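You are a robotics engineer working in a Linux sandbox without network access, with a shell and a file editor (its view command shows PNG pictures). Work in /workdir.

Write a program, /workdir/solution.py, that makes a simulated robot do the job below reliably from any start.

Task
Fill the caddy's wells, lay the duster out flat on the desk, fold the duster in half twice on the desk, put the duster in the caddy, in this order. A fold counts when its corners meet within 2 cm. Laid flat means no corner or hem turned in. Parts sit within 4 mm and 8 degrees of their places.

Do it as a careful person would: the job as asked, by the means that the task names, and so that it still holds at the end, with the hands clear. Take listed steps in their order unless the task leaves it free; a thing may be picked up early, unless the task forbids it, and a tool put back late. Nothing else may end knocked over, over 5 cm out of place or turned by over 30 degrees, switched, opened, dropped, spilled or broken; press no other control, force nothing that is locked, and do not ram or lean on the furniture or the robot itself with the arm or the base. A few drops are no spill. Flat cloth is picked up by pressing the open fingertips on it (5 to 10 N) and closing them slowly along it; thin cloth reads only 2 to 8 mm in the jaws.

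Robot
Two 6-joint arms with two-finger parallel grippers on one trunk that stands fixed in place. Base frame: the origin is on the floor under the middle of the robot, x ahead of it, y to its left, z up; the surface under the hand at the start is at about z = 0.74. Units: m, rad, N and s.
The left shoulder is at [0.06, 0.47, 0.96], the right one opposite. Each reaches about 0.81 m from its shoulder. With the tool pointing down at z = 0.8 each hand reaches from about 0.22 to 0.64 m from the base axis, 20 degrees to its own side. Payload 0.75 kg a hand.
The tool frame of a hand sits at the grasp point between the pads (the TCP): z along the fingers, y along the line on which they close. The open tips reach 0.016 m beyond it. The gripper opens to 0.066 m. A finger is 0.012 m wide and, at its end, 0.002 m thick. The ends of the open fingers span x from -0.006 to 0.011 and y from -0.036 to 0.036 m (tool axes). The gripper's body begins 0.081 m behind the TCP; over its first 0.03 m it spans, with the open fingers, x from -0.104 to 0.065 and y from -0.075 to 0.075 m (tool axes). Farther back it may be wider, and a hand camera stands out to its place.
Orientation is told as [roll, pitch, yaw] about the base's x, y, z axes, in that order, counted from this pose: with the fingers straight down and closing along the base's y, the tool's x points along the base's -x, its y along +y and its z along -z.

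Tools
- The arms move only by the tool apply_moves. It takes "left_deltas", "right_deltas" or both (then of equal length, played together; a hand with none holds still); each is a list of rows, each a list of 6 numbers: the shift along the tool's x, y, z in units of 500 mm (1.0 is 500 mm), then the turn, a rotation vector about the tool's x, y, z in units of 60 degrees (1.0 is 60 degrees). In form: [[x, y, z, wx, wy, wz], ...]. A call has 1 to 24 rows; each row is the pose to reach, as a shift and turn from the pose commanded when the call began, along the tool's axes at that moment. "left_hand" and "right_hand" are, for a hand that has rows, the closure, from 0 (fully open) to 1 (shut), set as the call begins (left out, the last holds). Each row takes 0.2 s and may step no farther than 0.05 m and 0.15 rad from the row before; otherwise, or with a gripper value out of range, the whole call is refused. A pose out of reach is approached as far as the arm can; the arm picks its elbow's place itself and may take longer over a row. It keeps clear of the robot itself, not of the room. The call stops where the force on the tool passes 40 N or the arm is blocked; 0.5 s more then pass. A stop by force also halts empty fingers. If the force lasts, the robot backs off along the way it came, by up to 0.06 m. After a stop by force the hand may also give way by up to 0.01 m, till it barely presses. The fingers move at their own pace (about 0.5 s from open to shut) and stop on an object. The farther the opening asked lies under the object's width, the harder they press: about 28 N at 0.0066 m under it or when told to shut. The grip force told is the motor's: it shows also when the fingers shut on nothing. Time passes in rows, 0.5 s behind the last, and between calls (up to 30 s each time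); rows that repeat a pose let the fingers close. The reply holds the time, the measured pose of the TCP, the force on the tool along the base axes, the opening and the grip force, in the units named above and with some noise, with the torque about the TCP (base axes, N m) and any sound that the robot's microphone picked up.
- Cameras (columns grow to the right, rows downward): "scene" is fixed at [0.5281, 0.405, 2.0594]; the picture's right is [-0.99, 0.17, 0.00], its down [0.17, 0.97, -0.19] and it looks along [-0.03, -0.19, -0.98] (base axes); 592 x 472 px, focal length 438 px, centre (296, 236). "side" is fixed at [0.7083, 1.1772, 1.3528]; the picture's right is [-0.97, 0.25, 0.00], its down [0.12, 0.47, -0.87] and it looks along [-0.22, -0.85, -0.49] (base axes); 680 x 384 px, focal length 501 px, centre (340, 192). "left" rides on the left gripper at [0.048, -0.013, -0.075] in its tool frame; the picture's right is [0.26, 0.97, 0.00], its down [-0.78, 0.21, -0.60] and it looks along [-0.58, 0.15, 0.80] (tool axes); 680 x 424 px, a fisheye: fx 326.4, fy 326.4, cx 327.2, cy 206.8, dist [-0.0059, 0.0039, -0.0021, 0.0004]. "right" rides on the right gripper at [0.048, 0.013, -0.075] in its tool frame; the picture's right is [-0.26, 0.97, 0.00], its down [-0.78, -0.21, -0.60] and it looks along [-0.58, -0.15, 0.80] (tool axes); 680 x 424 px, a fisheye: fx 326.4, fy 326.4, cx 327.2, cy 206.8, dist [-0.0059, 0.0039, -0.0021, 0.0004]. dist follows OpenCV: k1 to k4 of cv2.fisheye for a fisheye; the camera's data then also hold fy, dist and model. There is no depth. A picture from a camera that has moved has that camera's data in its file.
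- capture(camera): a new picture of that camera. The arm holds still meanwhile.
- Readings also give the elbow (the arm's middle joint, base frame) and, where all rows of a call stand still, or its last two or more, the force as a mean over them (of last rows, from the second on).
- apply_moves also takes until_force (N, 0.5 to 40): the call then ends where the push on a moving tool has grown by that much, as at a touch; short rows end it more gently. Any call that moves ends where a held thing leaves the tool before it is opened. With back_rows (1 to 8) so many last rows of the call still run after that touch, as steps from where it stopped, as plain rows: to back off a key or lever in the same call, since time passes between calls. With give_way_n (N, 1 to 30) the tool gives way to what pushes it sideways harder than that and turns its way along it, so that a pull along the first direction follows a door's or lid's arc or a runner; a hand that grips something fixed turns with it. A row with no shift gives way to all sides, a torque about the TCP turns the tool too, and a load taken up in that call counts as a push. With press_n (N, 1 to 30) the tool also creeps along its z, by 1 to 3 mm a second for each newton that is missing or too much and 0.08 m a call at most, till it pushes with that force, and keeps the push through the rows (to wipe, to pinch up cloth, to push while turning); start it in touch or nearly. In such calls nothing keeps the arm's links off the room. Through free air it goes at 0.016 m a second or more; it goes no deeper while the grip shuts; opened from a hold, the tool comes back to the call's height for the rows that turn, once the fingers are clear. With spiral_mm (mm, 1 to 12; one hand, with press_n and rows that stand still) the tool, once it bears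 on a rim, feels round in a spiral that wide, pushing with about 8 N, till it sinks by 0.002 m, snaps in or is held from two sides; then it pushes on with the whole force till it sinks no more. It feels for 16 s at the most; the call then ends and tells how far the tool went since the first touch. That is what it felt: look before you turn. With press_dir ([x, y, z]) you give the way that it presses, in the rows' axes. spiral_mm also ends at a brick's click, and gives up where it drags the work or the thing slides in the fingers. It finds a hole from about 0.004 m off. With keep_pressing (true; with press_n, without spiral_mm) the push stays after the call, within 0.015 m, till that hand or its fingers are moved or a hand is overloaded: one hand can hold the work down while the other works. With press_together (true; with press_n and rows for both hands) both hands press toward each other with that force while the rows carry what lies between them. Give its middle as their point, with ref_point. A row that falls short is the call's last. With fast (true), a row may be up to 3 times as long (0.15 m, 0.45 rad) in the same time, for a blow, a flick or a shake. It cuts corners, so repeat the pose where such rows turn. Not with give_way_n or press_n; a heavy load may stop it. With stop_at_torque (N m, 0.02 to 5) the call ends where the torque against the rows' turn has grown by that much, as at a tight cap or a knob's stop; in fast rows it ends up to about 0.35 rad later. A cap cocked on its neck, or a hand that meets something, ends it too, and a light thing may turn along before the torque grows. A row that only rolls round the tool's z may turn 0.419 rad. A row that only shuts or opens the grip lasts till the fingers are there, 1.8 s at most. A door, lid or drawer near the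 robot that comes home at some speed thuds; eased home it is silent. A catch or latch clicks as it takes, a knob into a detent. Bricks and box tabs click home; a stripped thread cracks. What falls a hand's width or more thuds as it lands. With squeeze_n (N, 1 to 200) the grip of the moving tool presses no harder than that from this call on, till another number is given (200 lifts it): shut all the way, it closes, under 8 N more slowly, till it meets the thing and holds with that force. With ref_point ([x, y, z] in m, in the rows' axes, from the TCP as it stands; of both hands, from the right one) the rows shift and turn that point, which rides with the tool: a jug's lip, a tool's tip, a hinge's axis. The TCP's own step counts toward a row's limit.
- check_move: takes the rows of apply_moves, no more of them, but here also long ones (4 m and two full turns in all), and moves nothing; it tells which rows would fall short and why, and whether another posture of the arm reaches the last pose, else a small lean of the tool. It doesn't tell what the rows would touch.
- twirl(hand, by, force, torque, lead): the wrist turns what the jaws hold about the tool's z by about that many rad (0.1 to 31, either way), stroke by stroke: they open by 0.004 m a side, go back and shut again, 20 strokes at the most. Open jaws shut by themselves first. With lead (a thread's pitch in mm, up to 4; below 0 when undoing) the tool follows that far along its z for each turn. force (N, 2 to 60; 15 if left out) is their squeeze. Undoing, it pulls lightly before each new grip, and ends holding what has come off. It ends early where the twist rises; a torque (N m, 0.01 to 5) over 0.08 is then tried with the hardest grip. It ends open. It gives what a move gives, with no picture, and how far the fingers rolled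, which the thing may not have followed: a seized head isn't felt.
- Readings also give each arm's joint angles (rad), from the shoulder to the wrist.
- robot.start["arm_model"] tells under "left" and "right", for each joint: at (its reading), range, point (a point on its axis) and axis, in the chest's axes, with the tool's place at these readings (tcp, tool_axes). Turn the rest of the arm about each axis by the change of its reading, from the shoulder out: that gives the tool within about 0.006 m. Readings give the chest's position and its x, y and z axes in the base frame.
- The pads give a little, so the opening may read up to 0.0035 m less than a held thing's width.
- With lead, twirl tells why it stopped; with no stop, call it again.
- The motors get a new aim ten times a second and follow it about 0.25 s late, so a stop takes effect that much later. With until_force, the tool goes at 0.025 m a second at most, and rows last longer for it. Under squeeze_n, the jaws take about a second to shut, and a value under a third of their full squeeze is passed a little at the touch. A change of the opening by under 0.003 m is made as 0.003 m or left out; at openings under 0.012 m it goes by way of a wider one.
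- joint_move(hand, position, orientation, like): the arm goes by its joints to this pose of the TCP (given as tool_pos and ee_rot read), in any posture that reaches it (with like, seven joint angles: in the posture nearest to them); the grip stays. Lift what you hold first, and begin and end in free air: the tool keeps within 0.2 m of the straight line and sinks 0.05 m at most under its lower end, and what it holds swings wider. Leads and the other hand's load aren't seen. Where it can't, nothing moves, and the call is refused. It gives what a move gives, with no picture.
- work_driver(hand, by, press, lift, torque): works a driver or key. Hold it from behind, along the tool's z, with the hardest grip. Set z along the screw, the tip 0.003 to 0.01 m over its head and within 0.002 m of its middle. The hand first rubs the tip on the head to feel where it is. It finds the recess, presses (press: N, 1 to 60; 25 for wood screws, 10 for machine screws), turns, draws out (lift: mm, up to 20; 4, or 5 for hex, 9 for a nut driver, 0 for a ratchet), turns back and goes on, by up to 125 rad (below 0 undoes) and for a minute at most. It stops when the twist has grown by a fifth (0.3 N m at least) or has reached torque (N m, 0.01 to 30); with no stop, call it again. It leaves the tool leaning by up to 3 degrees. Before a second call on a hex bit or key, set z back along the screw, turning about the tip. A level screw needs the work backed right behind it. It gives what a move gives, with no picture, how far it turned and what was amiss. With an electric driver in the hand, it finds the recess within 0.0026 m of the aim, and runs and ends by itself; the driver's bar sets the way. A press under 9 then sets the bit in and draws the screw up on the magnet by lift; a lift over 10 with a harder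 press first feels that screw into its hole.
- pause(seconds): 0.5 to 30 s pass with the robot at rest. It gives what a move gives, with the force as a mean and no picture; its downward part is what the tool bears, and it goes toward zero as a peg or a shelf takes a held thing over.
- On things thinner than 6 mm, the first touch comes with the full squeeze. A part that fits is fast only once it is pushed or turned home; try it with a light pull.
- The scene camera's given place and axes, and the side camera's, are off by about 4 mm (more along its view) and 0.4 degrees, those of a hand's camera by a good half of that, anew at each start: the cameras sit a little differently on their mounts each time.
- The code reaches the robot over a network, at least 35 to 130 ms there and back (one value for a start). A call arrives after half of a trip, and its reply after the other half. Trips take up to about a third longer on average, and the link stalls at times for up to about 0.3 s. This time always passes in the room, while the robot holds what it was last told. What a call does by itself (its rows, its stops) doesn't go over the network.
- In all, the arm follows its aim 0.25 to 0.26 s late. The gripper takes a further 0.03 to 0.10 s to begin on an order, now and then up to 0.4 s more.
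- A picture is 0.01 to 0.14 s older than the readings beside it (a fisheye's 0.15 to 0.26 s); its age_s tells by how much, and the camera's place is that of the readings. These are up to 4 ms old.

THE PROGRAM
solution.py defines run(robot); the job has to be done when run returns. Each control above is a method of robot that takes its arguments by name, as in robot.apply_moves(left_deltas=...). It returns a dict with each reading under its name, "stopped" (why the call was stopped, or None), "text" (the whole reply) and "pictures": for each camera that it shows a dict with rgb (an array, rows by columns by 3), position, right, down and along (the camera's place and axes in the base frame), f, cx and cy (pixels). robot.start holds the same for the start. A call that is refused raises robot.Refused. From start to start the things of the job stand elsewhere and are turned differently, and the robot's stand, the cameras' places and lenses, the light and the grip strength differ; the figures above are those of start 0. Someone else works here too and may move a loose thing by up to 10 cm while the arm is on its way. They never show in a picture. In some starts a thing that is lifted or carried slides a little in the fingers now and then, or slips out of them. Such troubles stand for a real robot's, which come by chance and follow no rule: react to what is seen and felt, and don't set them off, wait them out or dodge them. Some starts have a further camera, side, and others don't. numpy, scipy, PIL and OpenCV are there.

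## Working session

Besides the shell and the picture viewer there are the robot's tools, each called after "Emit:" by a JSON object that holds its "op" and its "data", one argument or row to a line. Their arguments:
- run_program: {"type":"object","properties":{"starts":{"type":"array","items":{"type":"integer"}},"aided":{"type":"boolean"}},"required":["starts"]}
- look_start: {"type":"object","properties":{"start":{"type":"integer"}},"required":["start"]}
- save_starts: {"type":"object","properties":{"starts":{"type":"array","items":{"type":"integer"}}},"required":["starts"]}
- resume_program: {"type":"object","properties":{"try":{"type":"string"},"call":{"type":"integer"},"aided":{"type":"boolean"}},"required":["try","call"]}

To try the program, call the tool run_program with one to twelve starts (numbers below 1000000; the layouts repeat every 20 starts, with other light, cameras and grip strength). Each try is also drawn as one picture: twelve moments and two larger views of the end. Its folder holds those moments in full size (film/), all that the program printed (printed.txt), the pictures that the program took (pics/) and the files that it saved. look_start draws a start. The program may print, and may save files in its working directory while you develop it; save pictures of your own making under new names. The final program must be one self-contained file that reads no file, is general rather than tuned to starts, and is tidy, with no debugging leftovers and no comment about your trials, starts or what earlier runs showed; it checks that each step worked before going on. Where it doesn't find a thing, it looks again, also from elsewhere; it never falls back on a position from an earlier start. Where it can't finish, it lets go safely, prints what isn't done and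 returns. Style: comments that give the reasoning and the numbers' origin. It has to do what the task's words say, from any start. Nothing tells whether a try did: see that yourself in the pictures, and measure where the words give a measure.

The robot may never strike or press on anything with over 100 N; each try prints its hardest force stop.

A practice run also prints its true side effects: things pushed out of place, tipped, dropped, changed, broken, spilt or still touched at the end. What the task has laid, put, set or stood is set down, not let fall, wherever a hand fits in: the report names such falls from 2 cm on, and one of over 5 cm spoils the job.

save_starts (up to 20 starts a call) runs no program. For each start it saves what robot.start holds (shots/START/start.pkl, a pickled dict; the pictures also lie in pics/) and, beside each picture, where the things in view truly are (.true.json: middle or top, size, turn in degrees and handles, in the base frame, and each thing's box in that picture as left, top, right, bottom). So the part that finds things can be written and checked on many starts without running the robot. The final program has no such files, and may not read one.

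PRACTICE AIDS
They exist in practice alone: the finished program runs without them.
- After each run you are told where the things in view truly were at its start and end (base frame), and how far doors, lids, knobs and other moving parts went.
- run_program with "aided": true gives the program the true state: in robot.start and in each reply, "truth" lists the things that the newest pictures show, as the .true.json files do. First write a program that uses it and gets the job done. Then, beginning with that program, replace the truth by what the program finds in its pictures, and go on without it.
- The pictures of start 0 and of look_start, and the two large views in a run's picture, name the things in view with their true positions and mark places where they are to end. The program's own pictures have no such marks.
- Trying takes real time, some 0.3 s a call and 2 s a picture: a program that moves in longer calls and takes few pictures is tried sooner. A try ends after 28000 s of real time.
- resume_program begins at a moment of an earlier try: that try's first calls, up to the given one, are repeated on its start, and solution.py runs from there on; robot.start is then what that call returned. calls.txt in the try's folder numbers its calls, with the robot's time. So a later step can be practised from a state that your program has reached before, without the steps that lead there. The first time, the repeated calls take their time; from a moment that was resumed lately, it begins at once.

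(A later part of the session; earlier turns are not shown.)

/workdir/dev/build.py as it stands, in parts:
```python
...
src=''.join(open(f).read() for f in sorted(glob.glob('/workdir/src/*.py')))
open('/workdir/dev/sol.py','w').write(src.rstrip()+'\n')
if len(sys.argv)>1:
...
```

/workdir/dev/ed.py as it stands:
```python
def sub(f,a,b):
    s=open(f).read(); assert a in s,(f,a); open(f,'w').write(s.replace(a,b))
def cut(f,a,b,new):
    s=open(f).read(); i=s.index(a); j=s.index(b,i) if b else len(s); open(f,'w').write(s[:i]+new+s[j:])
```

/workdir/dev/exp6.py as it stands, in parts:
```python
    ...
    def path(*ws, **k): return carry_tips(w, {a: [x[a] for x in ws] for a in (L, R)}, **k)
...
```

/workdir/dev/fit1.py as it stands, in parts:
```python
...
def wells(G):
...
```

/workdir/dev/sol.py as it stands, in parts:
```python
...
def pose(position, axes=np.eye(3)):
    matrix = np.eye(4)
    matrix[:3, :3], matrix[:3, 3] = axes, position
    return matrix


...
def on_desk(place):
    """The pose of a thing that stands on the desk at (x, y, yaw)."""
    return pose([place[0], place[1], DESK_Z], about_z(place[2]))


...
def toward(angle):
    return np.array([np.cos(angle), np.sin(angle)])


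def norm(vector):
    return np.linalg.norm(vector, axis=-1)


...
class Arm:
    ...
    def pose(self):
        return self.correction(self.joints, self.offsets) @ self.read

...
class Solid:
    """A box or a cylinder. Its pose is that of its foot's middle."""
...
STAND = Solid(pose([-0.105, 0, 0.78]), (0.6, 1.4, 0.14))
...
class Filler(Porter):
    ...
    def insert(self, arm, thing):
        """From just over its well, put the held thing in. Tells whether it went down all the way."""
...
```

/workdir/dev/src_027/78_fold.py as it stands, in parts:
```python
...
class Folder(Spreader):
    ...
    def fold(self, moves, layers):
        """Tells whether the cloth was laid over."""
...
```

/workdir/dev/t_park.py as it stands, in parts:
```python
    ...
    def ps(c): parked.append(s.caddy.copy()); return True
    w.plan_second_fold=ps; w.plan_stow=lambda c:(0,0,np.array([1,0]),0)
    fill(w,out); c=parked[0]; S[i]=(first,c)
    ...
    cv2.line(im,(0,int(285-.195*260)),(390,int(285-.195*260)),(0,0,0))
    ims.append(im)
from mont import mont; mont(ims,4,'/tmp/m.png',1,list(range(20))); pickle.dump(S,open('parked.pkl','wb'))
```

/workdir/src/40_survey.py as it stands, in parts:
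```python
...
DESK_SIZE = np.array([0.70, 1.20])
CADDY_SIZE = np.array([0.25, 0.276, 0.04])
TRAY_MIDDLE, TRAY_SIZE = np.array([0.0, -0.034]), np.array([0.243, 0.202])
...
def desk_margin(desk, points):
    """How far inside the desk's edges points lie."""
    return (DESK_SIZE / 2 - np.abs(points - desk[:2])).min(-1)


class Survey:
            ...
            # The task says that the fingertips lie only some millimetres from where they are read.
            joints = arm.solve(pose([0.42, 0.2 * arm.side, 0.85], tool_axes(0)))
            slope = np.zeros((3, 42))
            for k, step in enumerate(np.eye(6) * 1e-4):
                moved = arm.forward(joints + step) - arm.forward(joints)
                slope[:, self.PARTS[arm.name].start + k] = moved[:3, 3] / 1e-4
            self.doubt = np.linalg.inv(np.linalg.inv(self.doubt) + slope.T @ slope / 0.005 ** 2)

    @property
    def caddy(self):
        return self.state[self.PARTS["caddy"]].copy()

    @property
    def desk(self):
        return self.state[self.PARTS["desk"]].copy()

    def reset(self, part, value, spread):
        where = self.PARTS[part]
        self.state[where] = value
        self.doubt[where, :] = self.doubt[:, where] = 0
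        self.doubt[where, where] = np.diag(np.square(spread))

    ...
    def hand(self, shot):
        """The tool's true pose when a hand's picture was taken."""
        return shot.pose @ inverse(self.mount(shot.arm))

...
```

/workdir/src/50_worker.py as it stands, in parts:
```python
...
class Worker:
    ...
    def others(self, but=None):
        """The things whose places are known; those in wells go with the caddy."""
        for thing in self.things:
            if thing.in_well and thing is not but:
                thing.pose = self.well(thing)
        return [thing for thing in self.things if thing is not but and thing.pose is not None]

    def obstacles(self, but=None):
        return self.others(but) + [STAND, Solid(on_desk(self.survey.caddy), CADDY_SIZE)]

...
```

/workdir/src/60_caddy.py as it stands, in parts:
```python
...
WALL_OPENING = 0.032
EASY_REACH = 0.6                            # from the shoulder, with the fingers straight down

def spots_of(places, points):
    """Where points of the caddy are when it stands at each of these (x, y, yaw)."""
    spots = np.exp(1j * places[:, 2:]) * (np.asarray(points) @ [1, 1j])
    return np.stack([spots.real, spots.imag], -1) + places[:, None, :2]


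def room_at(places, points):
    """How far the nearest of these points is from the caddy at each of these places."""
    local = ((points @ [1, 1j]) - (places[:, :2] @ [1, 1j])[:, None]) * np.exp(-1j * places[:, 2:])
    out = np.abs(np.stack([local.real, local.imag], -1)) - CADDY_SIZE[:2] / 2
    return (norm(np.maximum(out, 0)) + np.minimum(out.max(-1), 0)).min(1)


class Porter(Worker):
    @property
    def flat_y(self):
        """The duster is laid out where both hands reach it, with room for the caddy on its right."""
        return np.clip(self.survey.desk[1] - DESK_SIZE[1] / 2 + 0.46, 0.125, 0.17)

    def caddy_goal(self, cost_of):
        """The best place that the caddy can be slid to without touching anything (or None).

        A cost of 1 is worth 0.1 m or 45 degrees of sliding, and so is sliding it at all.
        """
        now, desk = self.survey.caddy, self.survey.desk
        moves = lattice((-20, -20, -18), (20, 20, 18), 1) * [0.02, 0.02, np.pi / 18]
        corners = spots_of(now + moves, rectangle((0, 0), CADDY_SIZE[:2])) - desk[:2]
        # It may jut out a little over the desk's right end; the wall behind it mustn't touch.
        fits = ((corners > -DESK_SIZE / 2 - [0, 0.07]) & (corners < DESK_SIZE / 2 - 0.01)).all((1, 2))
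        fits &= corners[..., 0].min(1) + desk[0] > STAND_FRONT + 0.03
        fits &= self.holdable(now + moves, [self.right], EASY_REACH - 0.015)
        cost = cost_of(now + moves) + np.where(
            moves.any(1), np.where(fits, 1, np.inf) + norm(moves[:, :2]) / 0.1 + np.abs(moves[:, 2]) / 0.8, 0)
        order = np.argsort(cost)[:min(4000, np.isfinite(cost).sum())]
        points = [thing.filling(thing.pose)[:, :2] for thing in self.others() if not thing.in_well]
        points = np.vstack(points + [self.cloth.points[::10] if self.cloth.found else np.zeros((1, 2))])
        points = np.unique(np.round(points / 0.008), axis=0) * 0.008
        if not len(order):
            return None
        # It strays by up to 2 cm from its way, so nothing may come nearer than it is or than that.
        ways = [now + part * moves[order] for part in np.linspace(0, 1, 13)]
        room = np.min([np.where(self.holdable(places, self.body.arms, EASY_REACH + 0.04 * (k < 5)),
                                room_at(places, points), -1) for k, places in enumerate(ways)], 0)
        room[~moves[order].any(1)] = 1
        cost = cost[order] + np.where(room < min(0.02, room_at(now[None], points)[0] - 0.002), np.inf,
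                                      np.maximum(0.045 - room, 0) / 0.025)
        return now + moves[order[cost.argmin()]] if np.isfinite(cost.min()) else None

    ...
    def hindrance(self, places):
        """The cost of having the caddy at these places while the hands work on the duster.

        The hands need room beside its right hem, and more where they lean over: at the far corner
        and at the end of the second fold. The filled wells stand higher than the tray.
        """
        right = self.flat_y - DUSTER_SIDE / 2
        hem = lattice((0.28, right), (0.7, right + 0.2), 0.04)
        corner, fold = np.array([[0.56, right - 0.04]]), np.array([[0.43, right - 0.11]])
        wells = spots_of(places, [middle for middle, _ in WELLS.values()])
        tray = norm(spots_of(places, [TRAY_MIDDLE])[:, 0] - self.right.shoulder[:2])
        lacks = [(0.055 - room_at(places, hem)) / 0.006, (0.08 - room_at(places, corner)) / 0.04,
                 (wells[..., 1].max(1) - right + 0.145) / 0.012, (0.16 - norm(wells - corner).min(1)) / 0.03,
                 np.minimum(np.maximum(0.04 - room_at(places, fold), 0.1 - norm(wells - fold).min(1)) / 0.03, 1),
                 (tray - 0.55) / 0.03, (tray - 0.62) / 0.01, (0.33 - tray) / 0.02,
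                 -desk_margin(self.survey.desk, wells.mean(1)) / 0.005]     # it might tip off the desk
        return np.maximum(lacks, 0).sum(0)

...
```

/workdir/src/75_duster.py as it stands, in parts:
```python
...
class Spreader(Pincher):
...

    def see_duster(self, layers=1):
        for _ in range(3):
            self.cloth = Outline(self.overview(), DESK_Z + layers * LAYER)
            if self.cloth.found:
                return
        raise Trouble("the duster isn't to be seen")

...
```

View /tmp/m.png

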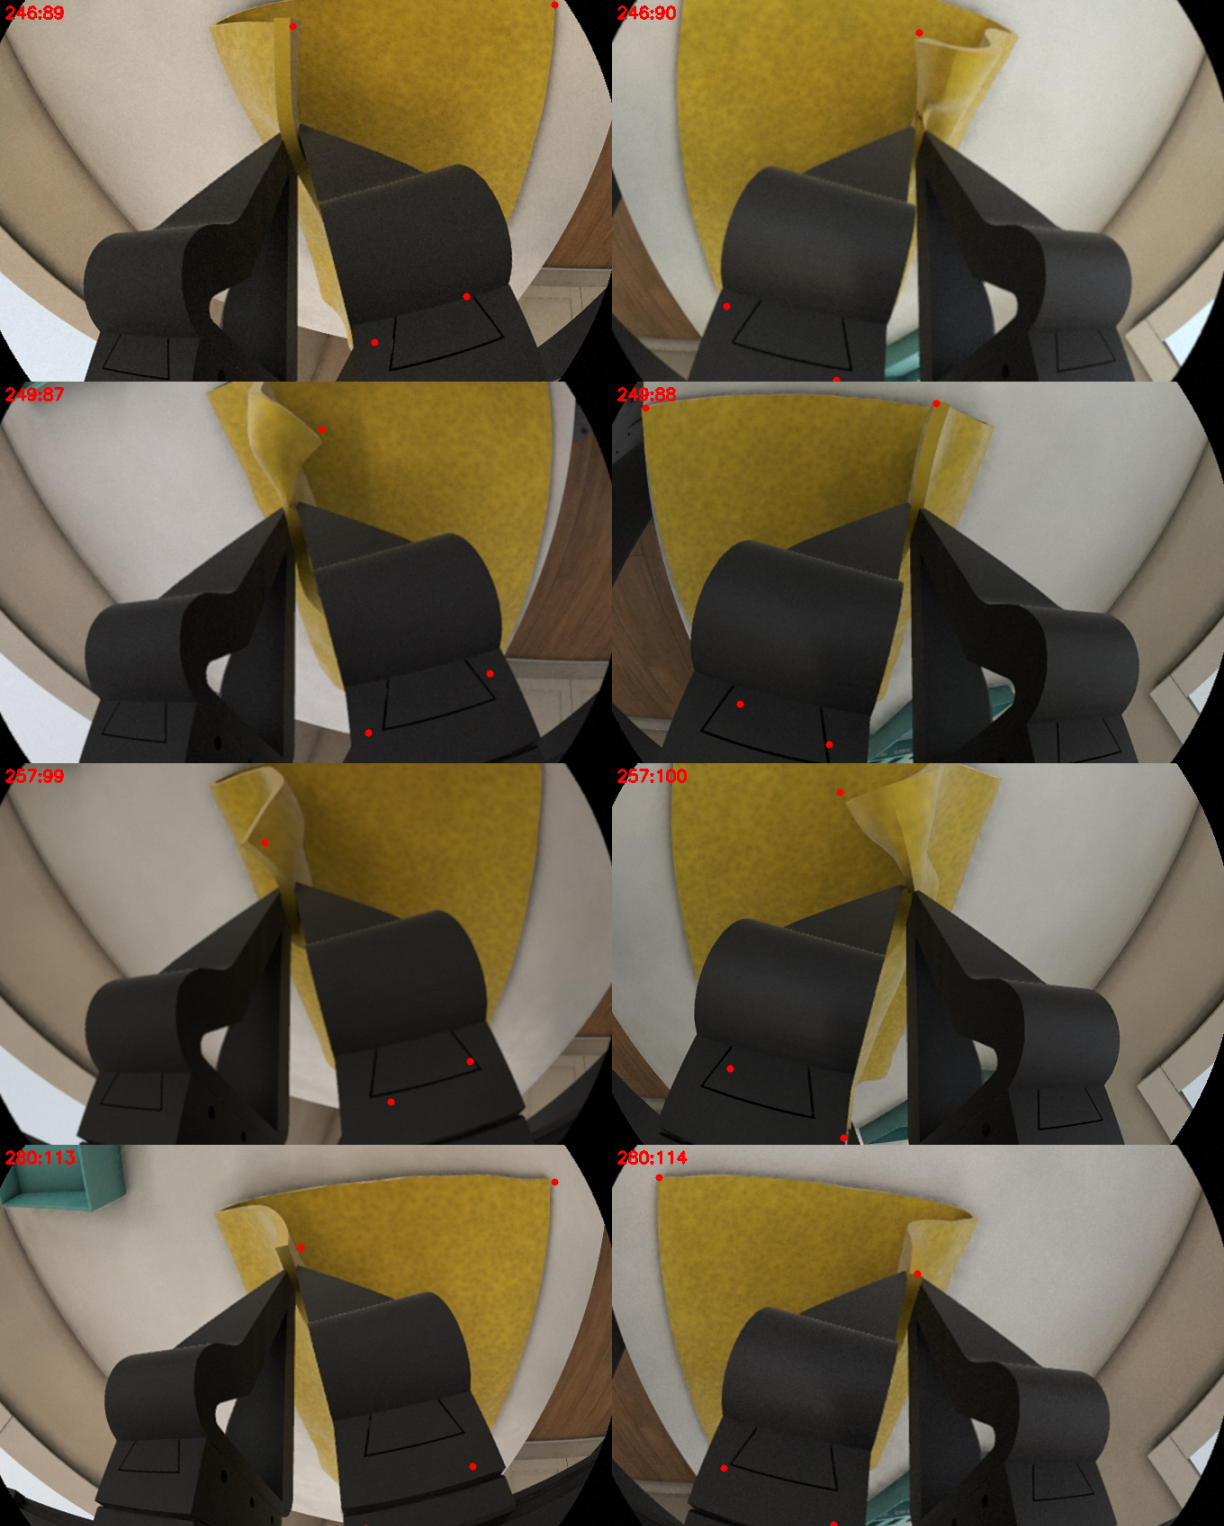

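```bash
cd /workdir && ls runs | cut -c1-3 | uniq -c | tail -12 | tr '\n' ' '; for n in 025 026 027; do for d in runs/${n}_*; do grep -iE "F1|drape|fold1|ridge" $d/printed.txt | cut -c1-150 | sed "s|^|${d#runs/} |"; done; done | head -60; for d in runs/028_*; do grep -E " F1 " $d/printed.txt | cut -c1-90| sed "s|^|${d#runs/} |"; done; grep -n "stopped" runs/029_start240/printed.txt runs/029_start260/printed.txt runs/029_start269/printed.txt
```

```text
      1 018      12 019      12 020       1 021       1 022       1 023       1 024       1 025       1 026       1 027      12 028      12 029 028_start220 330   425s F1 ok (-27,-13) (-7,-13) (162,322,152,314) 4/4
028_start221 308   386s F1 ok (-15,-8) (-14,-8) (153,315,152,309) 4/8
028_start222 338   437s F1 ok (-29,-21) (4,-22) (163,327,147,309) 5/5
028_start222 353   454s F1 ok (-30,-22) (3,-22) (162,322,148,311) MISS@350 26
028_start223 299   398s F1 BAD (-28,-15) (7,-17) (166,329,145,313) 5/4
028_start223 571   837s F1 ok (-21,-3) (5,-7) (159,320,150,310) 4/4
028_start227 387   480s F1 ok (-7,-10) (7,-11) (152,319,154,312) 4/6
028_start227 505   659s F1 ok (2,0) (7,0) (154,314,158,310) 4/4
028_start230 304   413s F1 ok (-11,6) (-14,6) (153,319,155,312) 5/4
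028_start230 562   830s F1 ok (-23,-2) (-14,-2) (164,313,158,316) 4/4
028_start232 348   430s F1 BAD (-25,-19) (10,-18) (157,331,149,311) 4/4
028_start232 508   687s F1 ok (7,3) (5,0) (153,315,154,310) 4/4
028_start234 318   362s F1 ok (-25,-9) (-3,-16) (165,321,150,313) 4/4
028_start236 362   463s F1 ok (-31,-18) (7,-19) (165,326,148,316) 5/4
028_start236 570   803s F1 ok (-25,2) (-14,0) (169,312,154,315) 5/7
028_start236 741  1087s F1 ok (-12,-14) (9,-10) (148,322,155,312) 6/5
028_start239 389   473s F1 BAD (-2,14) (-17,14) (151,328,158,313) 4/4
028_start239 509   669s F1 BAD (-32,-18) (8,-21) (163,331,150,315) 4/4
028_start239 601   817s F1 ok (-17,-6) (8,-7) (154,322,154,304) 6/5
runs/029_start260/printed.txt:2:  [call 96 stopped: in row 5 (right hand): the force on the tool passed its limit ]
runs/029_start269/printed.txt:2:  [call 80 stopped: in row 5 (right hand): the force on the tool passed its limit ]
```

```bash
cd /workdir && cat > dev/t_calls.py <<'EOF'
import sys,pickle,numpy as np
log=pickle.load(open(f'/workdir/runs/{sys.argv[1]}/log.pkl','rb'))
for i in range(int(sys.argv[2]),int(sys.argv[3])+1):
    n,k,o=log[i]
    if 'left_tool_pos' not in o: print(i,n,k,o if 'refused' in o else ''); continue
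    s=' '.join('%s %s f%s w%.1f g%.0f'%(a[0],np.round(np.array(o[a+'_tool_pos'])*1000).astype(int).tolist(),np.round(o[a+'_force']).astype(int).tolist(),o[a+'_width']*1000,o[a+'_grip_force']) for a in ('left','right'))
    print(i,n[:7],{a:(len(b) if isinstance(b,list) else b if isinstance(b,str) else round(b,2)) for a,b in k.items() if a not in('position','orientation','like')},s,(o['stopped'] or '')[:70])
EOF
python3 dev/t_calls.py 029_start240 82 89; python3 dev/t_calls.py 029_start260 94 104;  python3 dev/t_calls.py 029_start269 78 88; python3 dev/t_calls.py 029_start277 143 149
```

```text
82 apply_m {'right_deltas': 2, 'left_deltas': 2} l [307, 233, 779] f[0, 2, -4] w32.9 g0 r [316, 2, 776] f[-1, -4, -8] w33.2 g0 
83 apply_m {'right_deltas': 4, 'left_deltas': 4} l [306, 231, 761] f[0, 8, 15] w32.9 g0 r [314, 0, 757] f[0, -3, 17] w33.2 g1 
84 apply_m {'right_deltas': 2, 'left_deltas': 2} l [306, 231, 761] f[0, 9, 11] w32.9 g0 r [314, 0, 757] f[0, 0, 12] w33.2 g0 
85 apply_m {'squeeze_n': 60, 'right_deltas': 3, 'right_hand': 1.0, 'left_deltas': 3, 'left_hand': 1.0} l [305, 231, 760] f[-1, 9, 9] w0.0 g19 r [315, 0, 758] f[-2, -9, 9] w2.5 g25 
86 apply_m {'right_deltas': 1, 'right_hand': 0.57, 'left_deltas': 1, 'left_hand': 0.61} l [304, 232, 760] f[1, 4, 8] w26.0 g0 r [317, 0, 757] f[5, 2, 9] w27.6 g0 
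87 apply_m {'right_deltas': 6, 'left_deltas': 6} l [307, 232, 848] f[-2, 3, -5] w26.0 g0 r [317, 0, 846] f[0, -1, -7] w28.5 g0 
88 apply_m {'left_deltas': 4} l [308, 232, 997] f[-1, 1, -6] w26.0 g0 r [318, 1, 850] f[0, 0, -6] w28.5 g0 
89 joint_m {'hand': 'left'} l [131, 230, 1080] f[2, -8, 5] w26.0 g0 r [318, 1, 851] f[1, 1, -6] w28.5 g0 
94 apply_m {'right_deltas': 3, 'left_deltas': 3} l [313, 216, 782] f[1, -4, 12] w33.0 g0 r [322, -7, 762] f[-8, -13, -4] w32.8 g0 
95 apply_m {'right_deltas': 2, 'left_deltas': 2} l [314, 217, 782] f[4, -5, 16] w33.0 g0 r [323, -7, 763] f[-3, -6, -17] w32.8 g0 
96 apply_m {'right_deltas': 5, 'left_deltas': 5} l [318, 216, 774] f[0, 3, 2] w33.0 g0 r [324, -7, 757] f[1, 3, 6] w33.6 g2 stopped in row 5 (right hand): the force on the tool passed its limit 
97 apply_m {'right_deltas': 2, 'left_deltas': 2} l [320, 216, 774] f[-2, 6, 8] w33.0 g0 r [324, -7, 757] f[-2, -5, 9] w33.6 g2 
98 apply_m {'right_deltas': 2, 'left_deltas': 2} l [320, 215, 774] f[-2, 7, 9] w33.0 g0 r [324, -7, 757] f[-4, -7, 14] w33.6 g3 
99 apply_m {'right_deltas': 2, 'left_deltas': 2} l [321, 215, 774] f[-2, 10, 12] w33.0 g0 r [324, -7, 757] f[-3, -6, 11] w33.6 g3 
100 apply_m {'squeeze_n': 60, 'right_deltas': 3, 'right_hand': 1.0, 'left_deltas': 3, 'left_hand': 1.0} l [320, 214, 773] f[-2, 6, 9] w0.0 g26 r [328, -8, 757] f[-2, -8, 6] w3.6 g33 
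101 apply_m {'right_deltas': 1, 'right_hand': 0.55, 'left_deltas': 1, 'left_hand': 0.61} l [320, 214, 773] f[-2, 5, 7] w26.0 g0 r [328, -8, 757] f[-1, -6, 3] w29.0 g0 
102 apply_m {'right_deltas': 6, 'left_deltas': 6} l [325, 213, 874] f[-3, 7, 1] w26.0 g0 r [336, -8, 854] f[1, -4, -14] w29.6 g0 
103 apply_m {'left_deltas': 4} l [323, 215, 1004] f[-1, 1, -6] w26.0 g0 r [335, -3, 869] f[2, 0, -5] w29.6 g0 
104 joint_m {'hand': 'left'} l [133, 236, 1079] f[2, -8, 4] w26.0 g0 r [335, -2, 870] f[2, 0, -4] w29.6 g0 
78 capture {'camera': 'left'} 
79 apply_m {'right_deltas': 3, 'left_deltas': 3} l [360, 276, 778] f[-6, 4, 6] w38.9 g0 r [332, 52, 779] f[-11, -20, 3] w38.5 g0 
80 apply_m {'right_deltas': 5, 'left_deltas': 5} l [363, 274, 762] f[2, 1, 0] w38.9 g0 r [334, 52, 762] f[-3, -6, 0] w38.7 g0 stopped in row 5 (right hand): the force on the tool passed its limit 
81 apply_m {'right_deltas': 2, 'left_deltas': 2} l [364, 274, 762] f[-2, 4, 8] w38.9 g0 r [334, 52, 762] f[-10, -20, 8] w38.9 g1 
82 apply_m {'right_deltas': 2, 'left_deltas': 2} l [366, 274, 761] f[-3, 6, 11] w38.9 g0 r [334, 52, 762] f[-2, -2, 14] w39.2 g2 
83 apply_m {'right_deltas': 2, 'left_deltas': 2} l [366, 274, 761] f[-4, 6, 11] w38.9 g0 r [334, 52, 762] f[-2, -4, 11] w39.2 g2 
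84 apply_m {'squeeze_n': 60, 'right_deltas': 3, 'right_hand': 1.0, 'left_deltas': 3, 'left_hand': 1.0} l [366, 274, 760] f[-4, 3, 12] w4.2 g33 r [338, 53, 762] f[-1, 0, 7] w3.3 g33 
85 apply_m {'left_deltas': 19, 'right_deltas': 19} l [270, 235, 1088] f[8, -8, 5] w2.4 g33 r [267, 7, 1096] f[2, 2, -3] w2.9 g33 
86 apply_m {'left_deltas': 21, 'right_deltas': 21} l [424, 235, 846] f[-4, 2, -1] w0.0 g26 r [422, 21, 859] f[-3, -6, 0] w2.9 g33 stopped in row 21 (left hand): the held thing left the tool; the comma
87 apply_m {'left_deltas': 1, 'left_hand': 0.61} l [424, 235, 846] f[-1, 1, -1] w26.0 g0 r [423, 21, 859] f[-3, -4, 0] w2.9 g33 
88 apply_m {'left_deltas': 6} l [434, 234, 945] f[0, -2, -6] w26.0 g0 r [423, 21, 859] f[-1, -5, 0] w2.9 g33 
143 apply_m {'right_deltas': 3, 'left_deltas': 3} l [316, 237, 775] f[-6, 4, 4] w33.0 g0 r [320, 2, 780] f[-7, -14, 3] w32.7 g0 
144 apply_m {'right_deltas': 5, 'left_deltas': 5} l [315, 237, 758] f[3, 1, 10] w33.1 g0 r [322, 4, 759] f[-2, -2, 7] w32.7 g0 
145 apply_m {'right_deltas': 2, 'left_deltas': 2} l [315, 237, 758] f[3, 1, 12] w33.0 g0 r [324, 4, 758] f[-2, -5, 10] w32.7 g0 
146 apply_m {'squeeze_n': 60, 'right_deltas': 3, 'right_hand': 1.0, 'left_deltas': 3, 'left_hand': 1.0} l [313, 236, 758] f[-2, 2, 11] w2.7 g33 r [326, 4, 758] f[3, 5, 12] w2.4 g33 
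147 apply_m {'left_deltas': 20, 'right_deltas': 20} l [269, 238, 1081] f[7, -7, 5] w2.3 g33 r [266, 6, 1088] f[6, 11, 4] w2.4 g33 
148 apply_m {'left_deltas': 20, 'right_deltas': 20} l [412, 238, 841] f[9, -7, -3] w2.3 g33 r [419, 5, 840] f[11, 18, -2] w2.4 g33 
149 capture {'camera': 'right'} 
```

```bash
cd /workdir && cat src/35_solids.py; cat dev/ed.py dev/fake.py; grep -n "obstacles()" src/*.py | cut -c1-110; sed -n 1,16p src/40_survey.py
```

```text
# ---------------------------------------------------------------------------------------------
# Solids, for keeping the hands off what they aren't to touch
# ---------------------------------------------------------------------------------------------
def lattice(low, high, step):
    """Points that fill a box, no farther apart than step."""
    marks = [np.linspace(a, b, int(np.ceil((b - a) / step)) + 1) for a, b in zip(low, high)]
    return np.array(list(itertools.product(*marks)))


# In the tool's frame: the fingers' rail, the block beside it, the camera, and the wrist's motors.
# The outer measures are the task's; their division was read from pictures of the hand.
HAND_BODY = np.vstack([lattice((-0.033, -0.078, -0.111), (0.033, 0.078, -0.081), 0.018),
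                       lattice((-0.108, -0.026, -0.111), (-0.05, 0.026, -0.081), 0.018),
                       lattice((0.035, -0.032, -0.1), (0.066, 0.032, -0.068), 0.016),
                       lattice((-0.035, -0.035, -0.23), (0.035, 0.035, -0.13), 0.035)])
# A finger is a wedge, 12 by 2 mm at its end and about 40 by 42 mm at the rail.
FINGER = np.array([(x, y, TIP_LENGTH - back) for back in np.arange(0, 0.097, 0.008)
                   for x in (-0.006 - 0.1 * back, 0.006 + 0.2 * back) for y in (0, 0.002 + 0.42 * back)])


def hand_points(opening):
    finger = FINGER + [0, opening / 2, 0]
    return np.vstack([HAND_BODY, finger, finger * [1, -1, 1]])


class Solid:
    """A box or a cylinder. Its pose is that of its foot's middle."""

    def __init__(self, where, size, is_round=False):
        self.pose, self.size, self.is_round = where, np.asarray(size, float), is_round

    def distance(self, points):
        out = np.abs(carry(inverse(self.pose), points) - UP * self.size[2] / 2)
        if self.is_round:
            out = np.stack([norm(out[..., :2]), 0 * out[..., 0], out[..., 2]], -1)
        out = out - self.size / 2
        return norm(np.maximum(out, 0)) + np.minimum(out.max(-1), 0)


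def clearance(points, poses, solids):
    """The least distance to any of the solids that points get when carried through these poses."""
    swept = np.vstack([carry(where, points) for where in poses])
    return min([solid.distance(swept).min() for solid in solids], default=1.0)


# The slab that the arms are bolted to, with 5 mm to spare.
STAND = Solid(pose([-0.105, 0, 0.78]), (0.6, 1.4, 0.14))
DESK = Solid(pose([0.6, 0, 0]), (2, 3, DESK_Z))


def sub(f,a,b):
    s=open(f).read(); assert a in s,(f,a); open(f,'w').write(s.replace(a,b))
def cut(f,a,b,new):
    s=open(f).read(); i=s.index(a); j=s.index(b,i) if b else len(s); open(f,'w').write(s[:i]+new+s[j:])
# a kinematic stand-in robot, to catch exceptions and unreachable poses without the simulator
from replay import *
from scipy.spatial.transform import Rotation
def patch(w):
    b=w.body
    def play(commands,openings=None,**k):
        for a,rows in commands.items():
            a.aim_joints=rows[-1]; a.aim=a.forward(rows[-1]); a.joints=getattr(a,'goal_joints',rows[-1]); a.read=a.forward(a.joints); a.force=np.array([0,0,11.])
            if openings and a in openings: a.width=max(openings[a],.003)
    def swing(a,t): play({a:a.commands([t])})
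    b.play=play; b.swing=swing; w.look_closely=lambda *a: np.zeros(2); w.give_up=lambda a: print('GIVEUP')
src/70_pinch.py:63:        best, solids = (np.inf, None), self.obstacles()
src/75_duster.py:51:            if ways and clearance(hand_points(0), ways[arm], self.obstacles()) > 0.008:
src/78_fold.py:74:        if ways and clearance(hand_points(0.03), ways[arm], self.obstacles()) > 0.006:
# ---------------------------------------------------------------------------------------------
# The survey: where the desk and the caddy are, and how the joints and the cameras are off.
# The caddy's measures were taken from close pictures; its y axis points to the row of wells.
# ---------------------------------------------------------------------------------------------
DESK_SIZE = np.array([0.70, 1.20])
CADDY_SIZE = np.array([0.25, 0.276, 0.04])
TRAY_MIDDLE, TRAY_SIZE = np.array([0.0, -0.034]), np.array([0.243, 0.202])
CADDY_FLOOR, RIM_Z = 0.005, DESK_Z + CADDY_SIZE[2]
WELLS = {"polish bottle": ((-0.0953, 0.104), (0.0403,)), "pot brush": ((-0.0268, 0.104), (0.0523,)),
         "pumice block": ((0.0407, 0.104), (0.029, 0.049)),
         "dry sponge": ((0.1002, 0.104), (0.033, 0.058))}
STAND_FRONT, STAND_TOP = 0.19, 0.92         # the slab that the arms are bolted to
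CADDY_RIMS = joined([rim(middle, size, CADDY_SIZE[2], 0.004) for middle, size in WELLS.values()]
                    + [rim(TRAY_MIDDLE, TRAY_SIZE, CADDY_SIZE[2], 0.008)])
DESK_CORNERS = np.c_[rectangle((0, 0), DESK_SIZE), np.zeros(4)]
DESK_RIM = joined(straight_edge(DESK_CORNERS[a], DESK_CORNERS[b], normal, 0.02, 0.03)
```

```bash
cd /workdir && rm -rf dev/src_029 && cp -r src dev/src_029 && cat > /tmp/e.py <<'EOF'
import sys; sys.path.insert(0,'/workdir/dev')
from ed import *
sub('src/40_survey.py','STAND_FRONT, STAND_TOP =','''# The block with the wells, and the tray's three walls: the middle and the size of each.
CADDY_PARTS = (((0, 0.1025), (0.25, 0.071)), ((0, -0.1363), (0.25, 0.0035)),
               ((-0.1233, 0), (0.0035, 0.276)), ((0.1233, 0), (0.0035, 0.276)))
STAND_FRONT, STAND_TOP =''')
sub('src/50_worker.py','''        return self.others(but) + [STAND, Solid(on_desk(self.survey.caddy), CADDY_SIZE)]''',
'''        return self.others(but) + [STAND] + [
            Solid(on_desk(self.survey.caddy) @ pose([*middle, 0]), (*size, CADDY_SIZE[2])) for middle, size in CADDY_PARTS]''')
sub('src/60_caddy.py','''class Porter(Worker):''','''def tray_lines(places):
    """The tray's middle, and the way along its length that leads to the right."""
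    ways = toward(places[:, 2]).T
    return spots_of(places, [TRAY_MIDDLE])[:, 0], ways * np.where(ways[:, 1:] < 0, 1, -1)


class Porter(Worker):''')
cut('src/60_caddy.py','        tray = norm(spots_of(places, [TRAY_MIDDLE])','        return np.maximum(lacks','''        tray, way = tray_lines(places)
        start, end = tray - RUN_UP * way, norm(tray + 0.06 * way - self.right.shoulder[:2])
        lacks = [(0.055 - room_at(places, hem)) / 0.006, (0.08 - room_at(places, corner)) / 0.04,
                 (wells[..., 1].max(1) - right + 0.145) / 0.012, (0.16 - norm(wells - corner).min(1)) / 0.03,
                 np.minimum(np.maximum(0.04 - room_at(places, fold), 0.1 - norm(wells - fold).min(1)) / 0.03, 1),
                 (end - 0.52) / 0.03, (end - 0.57) / 0.01, (0.3 - end) / 0.02,
                 (start[:, 0] - 0.5) / 0.015, (self.near_x + 0.05 - start[:, 0]) / 0.01, (way[:, 1] + 0.6) / 0.03,
                 -desk_margin(self.survey.desk, wells.mean(1)) / 0.005]     # it might tip off the desk
''')
sub('src/60_caddy.py','''        and at the end of the second fold. The filled wells stand higher than the tray.
''','''        and at the end of the second fold. The filled wells stand higher than the tray. The folded
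        duster is to be drawn into the tray along its length, from a place within reach.
''')
sub('src/60_caddy.py','EASY_REACH = 0.6 ','RUN_UP = 0.265                              # from the folded duster\'s middle to the tray\'s\nEASY_REACH = 0.6 ')
cut('src/75_duster.py','    @property\n    def near_x','    def see_duster','')
sub('src/60_caddy.py','    def caddy_goal(self','''    @property
    def near_x(self):
        """The flat duster's near hem, with room before it for a finger on the desk, and for a hand."""
        return max(self.survey.desk[0] - DESK_SIZE[0] / 2 + 0.03, 0.305)

    def caddy_goal(self''')
EOF
python3 /tmp/e.py; grep -n "obstacles(" src/*.py | cut -c1-140; cd dev; python3 build.py && sed -i 's/w.plan_stow=lambda c:(0,0,np.array(\[1,0\]),0)/w.plan_stow=lambda c:(0,0,np.array([1,0]),0)/; s/^    ims.append(im)/    tr,wy=sol.tray_lines(c[None]); cv2.line(im,*[tuple(map(int,p)) for p in P(np.array([tr[0]-sol.RUN_UP*wy[0],tr[0]+.06*wy[0]]))],(0,0,0),2); ims.append(im); print(i,*[o for o in out if o[:3] not in ("pol","pot","pum","dry","F2","sto")])/' t_park.py && python3 t_park.py
```

```text
src/50_worker.py:27:    def obstacles(self, but=None):
src/65_fill.py:52:        solids, found = self.obstacles(thing), []
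src/65_fill.py:87:            if clearance(points, way, self.obstacles(thing) + [DESK]) > least:
src/65_fill.py:93:        solids, plans = self.obstacles(thing), []
src/70_pinch.py:63:        best, solids = (np.inf, None), self.obstacles()
src/75_duster.py:46:            if ways and clearance(hand_points(0), ways[arm], self.obstacles()) > 0.008:
src/78_fold.py:74:        if ways and clearance(hand_points(0.03), ways[arm], self.obstacles()) > 0.006:
0 MOVE[0, -2, -20] r4 MOVE[-16, -6, -10] r7 tray 0.49 hind 0.0 MOVE[16, 8, 30] r7
1 MOVE[-2, -14, -70] r9 tray 0.44 hind 0.0 MOVE[2, 14, 70] r9
2 MOVE[-4, 0, -60] r8 MOVE[-10, -16, -30] r8 tray 0.49 hind 0.0 MOVE[14, 16, 90] r11
3 STAGE pum:r [ 0.34 -0.03] STAGE dry:l [0.34 0.03] MOVE[0, -2, -90] r11 tray 0.43 hind 0.0 MOVE[0, 2, 90] r11
4 MOVE[-6, 0, 70] r9 tray 0.50 hind 0.0 MOVE[6, 0, -70] r9
5 MOVE[0, -18, -50] r7 tray 0.48 hind 0.0 MOVE[0, 18, 50] r7
6 MOVE[-8, -8, -20] r5 tray 0.46 hind 0.0 MOVE[8, 8, 20] r5
7 MOVE[-4, -8, -50] r7 MOVE[-16, -2, -10] r7 tray 0.49 hind 0.0 MOVE[20, 10, 60] r9
8 MOVE[-2, -6, -100] r12 MOVE[-10, -16, -20] r8 tray 0.50 hind 0.0 MOVE[12, 22, 120] r14
9 MOVE[0, 0, -30] r5 MOVE[-14, -8, -10] r7 tray 0.50 hind 0.1 MOVE[14, 8, 40] r7
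10 MOVE[-6, -4, 40] r6 MOVE[-12, -4, 30] r6 tray 0.50 hind 0.0 MOVE[18, 8, -70] r9
11 MOVE[-8, -2, 70] r9 tray 0.49 hind 0.0 MOVE[8, 2, -70] r9
12 MOVE[-8, 0, -60] r8 MOVE[-12, -12, -20] r7 tray 0.50 hind 0.1 MOVE[20, 12, 80] r10
13 MOVE[0, 0, 70] r9 MOVE[-12, -8, 20] r6 tray 0.52 hind 0.0 MOVE[12, 8, -90] r11
14 MOVE[-4, -2, -70] r9 MOVE[-4, -24, -30] r10 tray 0.50 hind 0.1 MOVE[8, 26, 100] r12
15 MOVE[0, 0, 40] r6 STAGE dry:r [ 0.4 -0. ] MOVE[-6, 0, 60] r8 tray 0.51 hind 0.0 MOVE[6, 0, -100] r12
16 MOVE[6, -16, 70] r9 STAGE dry:l [0.34 0.03] MOVE[-20, -4, 20] r8 tray 0.47 hind 0.2 MOVE[14, 20, -90] r11
17 MOVE[0, 2, 100] r12 MOVE[-16, -4, 30] r7 tray 0.51 hind 0.0 MOVE[16, 2, -130] r14 r2
18 MOVE[-6, -14, 0] l7 STAGE pum:l [0.29 0.06] MOVE[-6, -16, -20] r7 tray 0.50 hind 2.7 MOVE[12, 30, 20] r7 r3 l4
19 MOVE[-2, -2, 10] r3 MOVE[-8, -12, 20] r6 tray 0.52 hind 0.1 MOVE[10, 14, -30] r7
```

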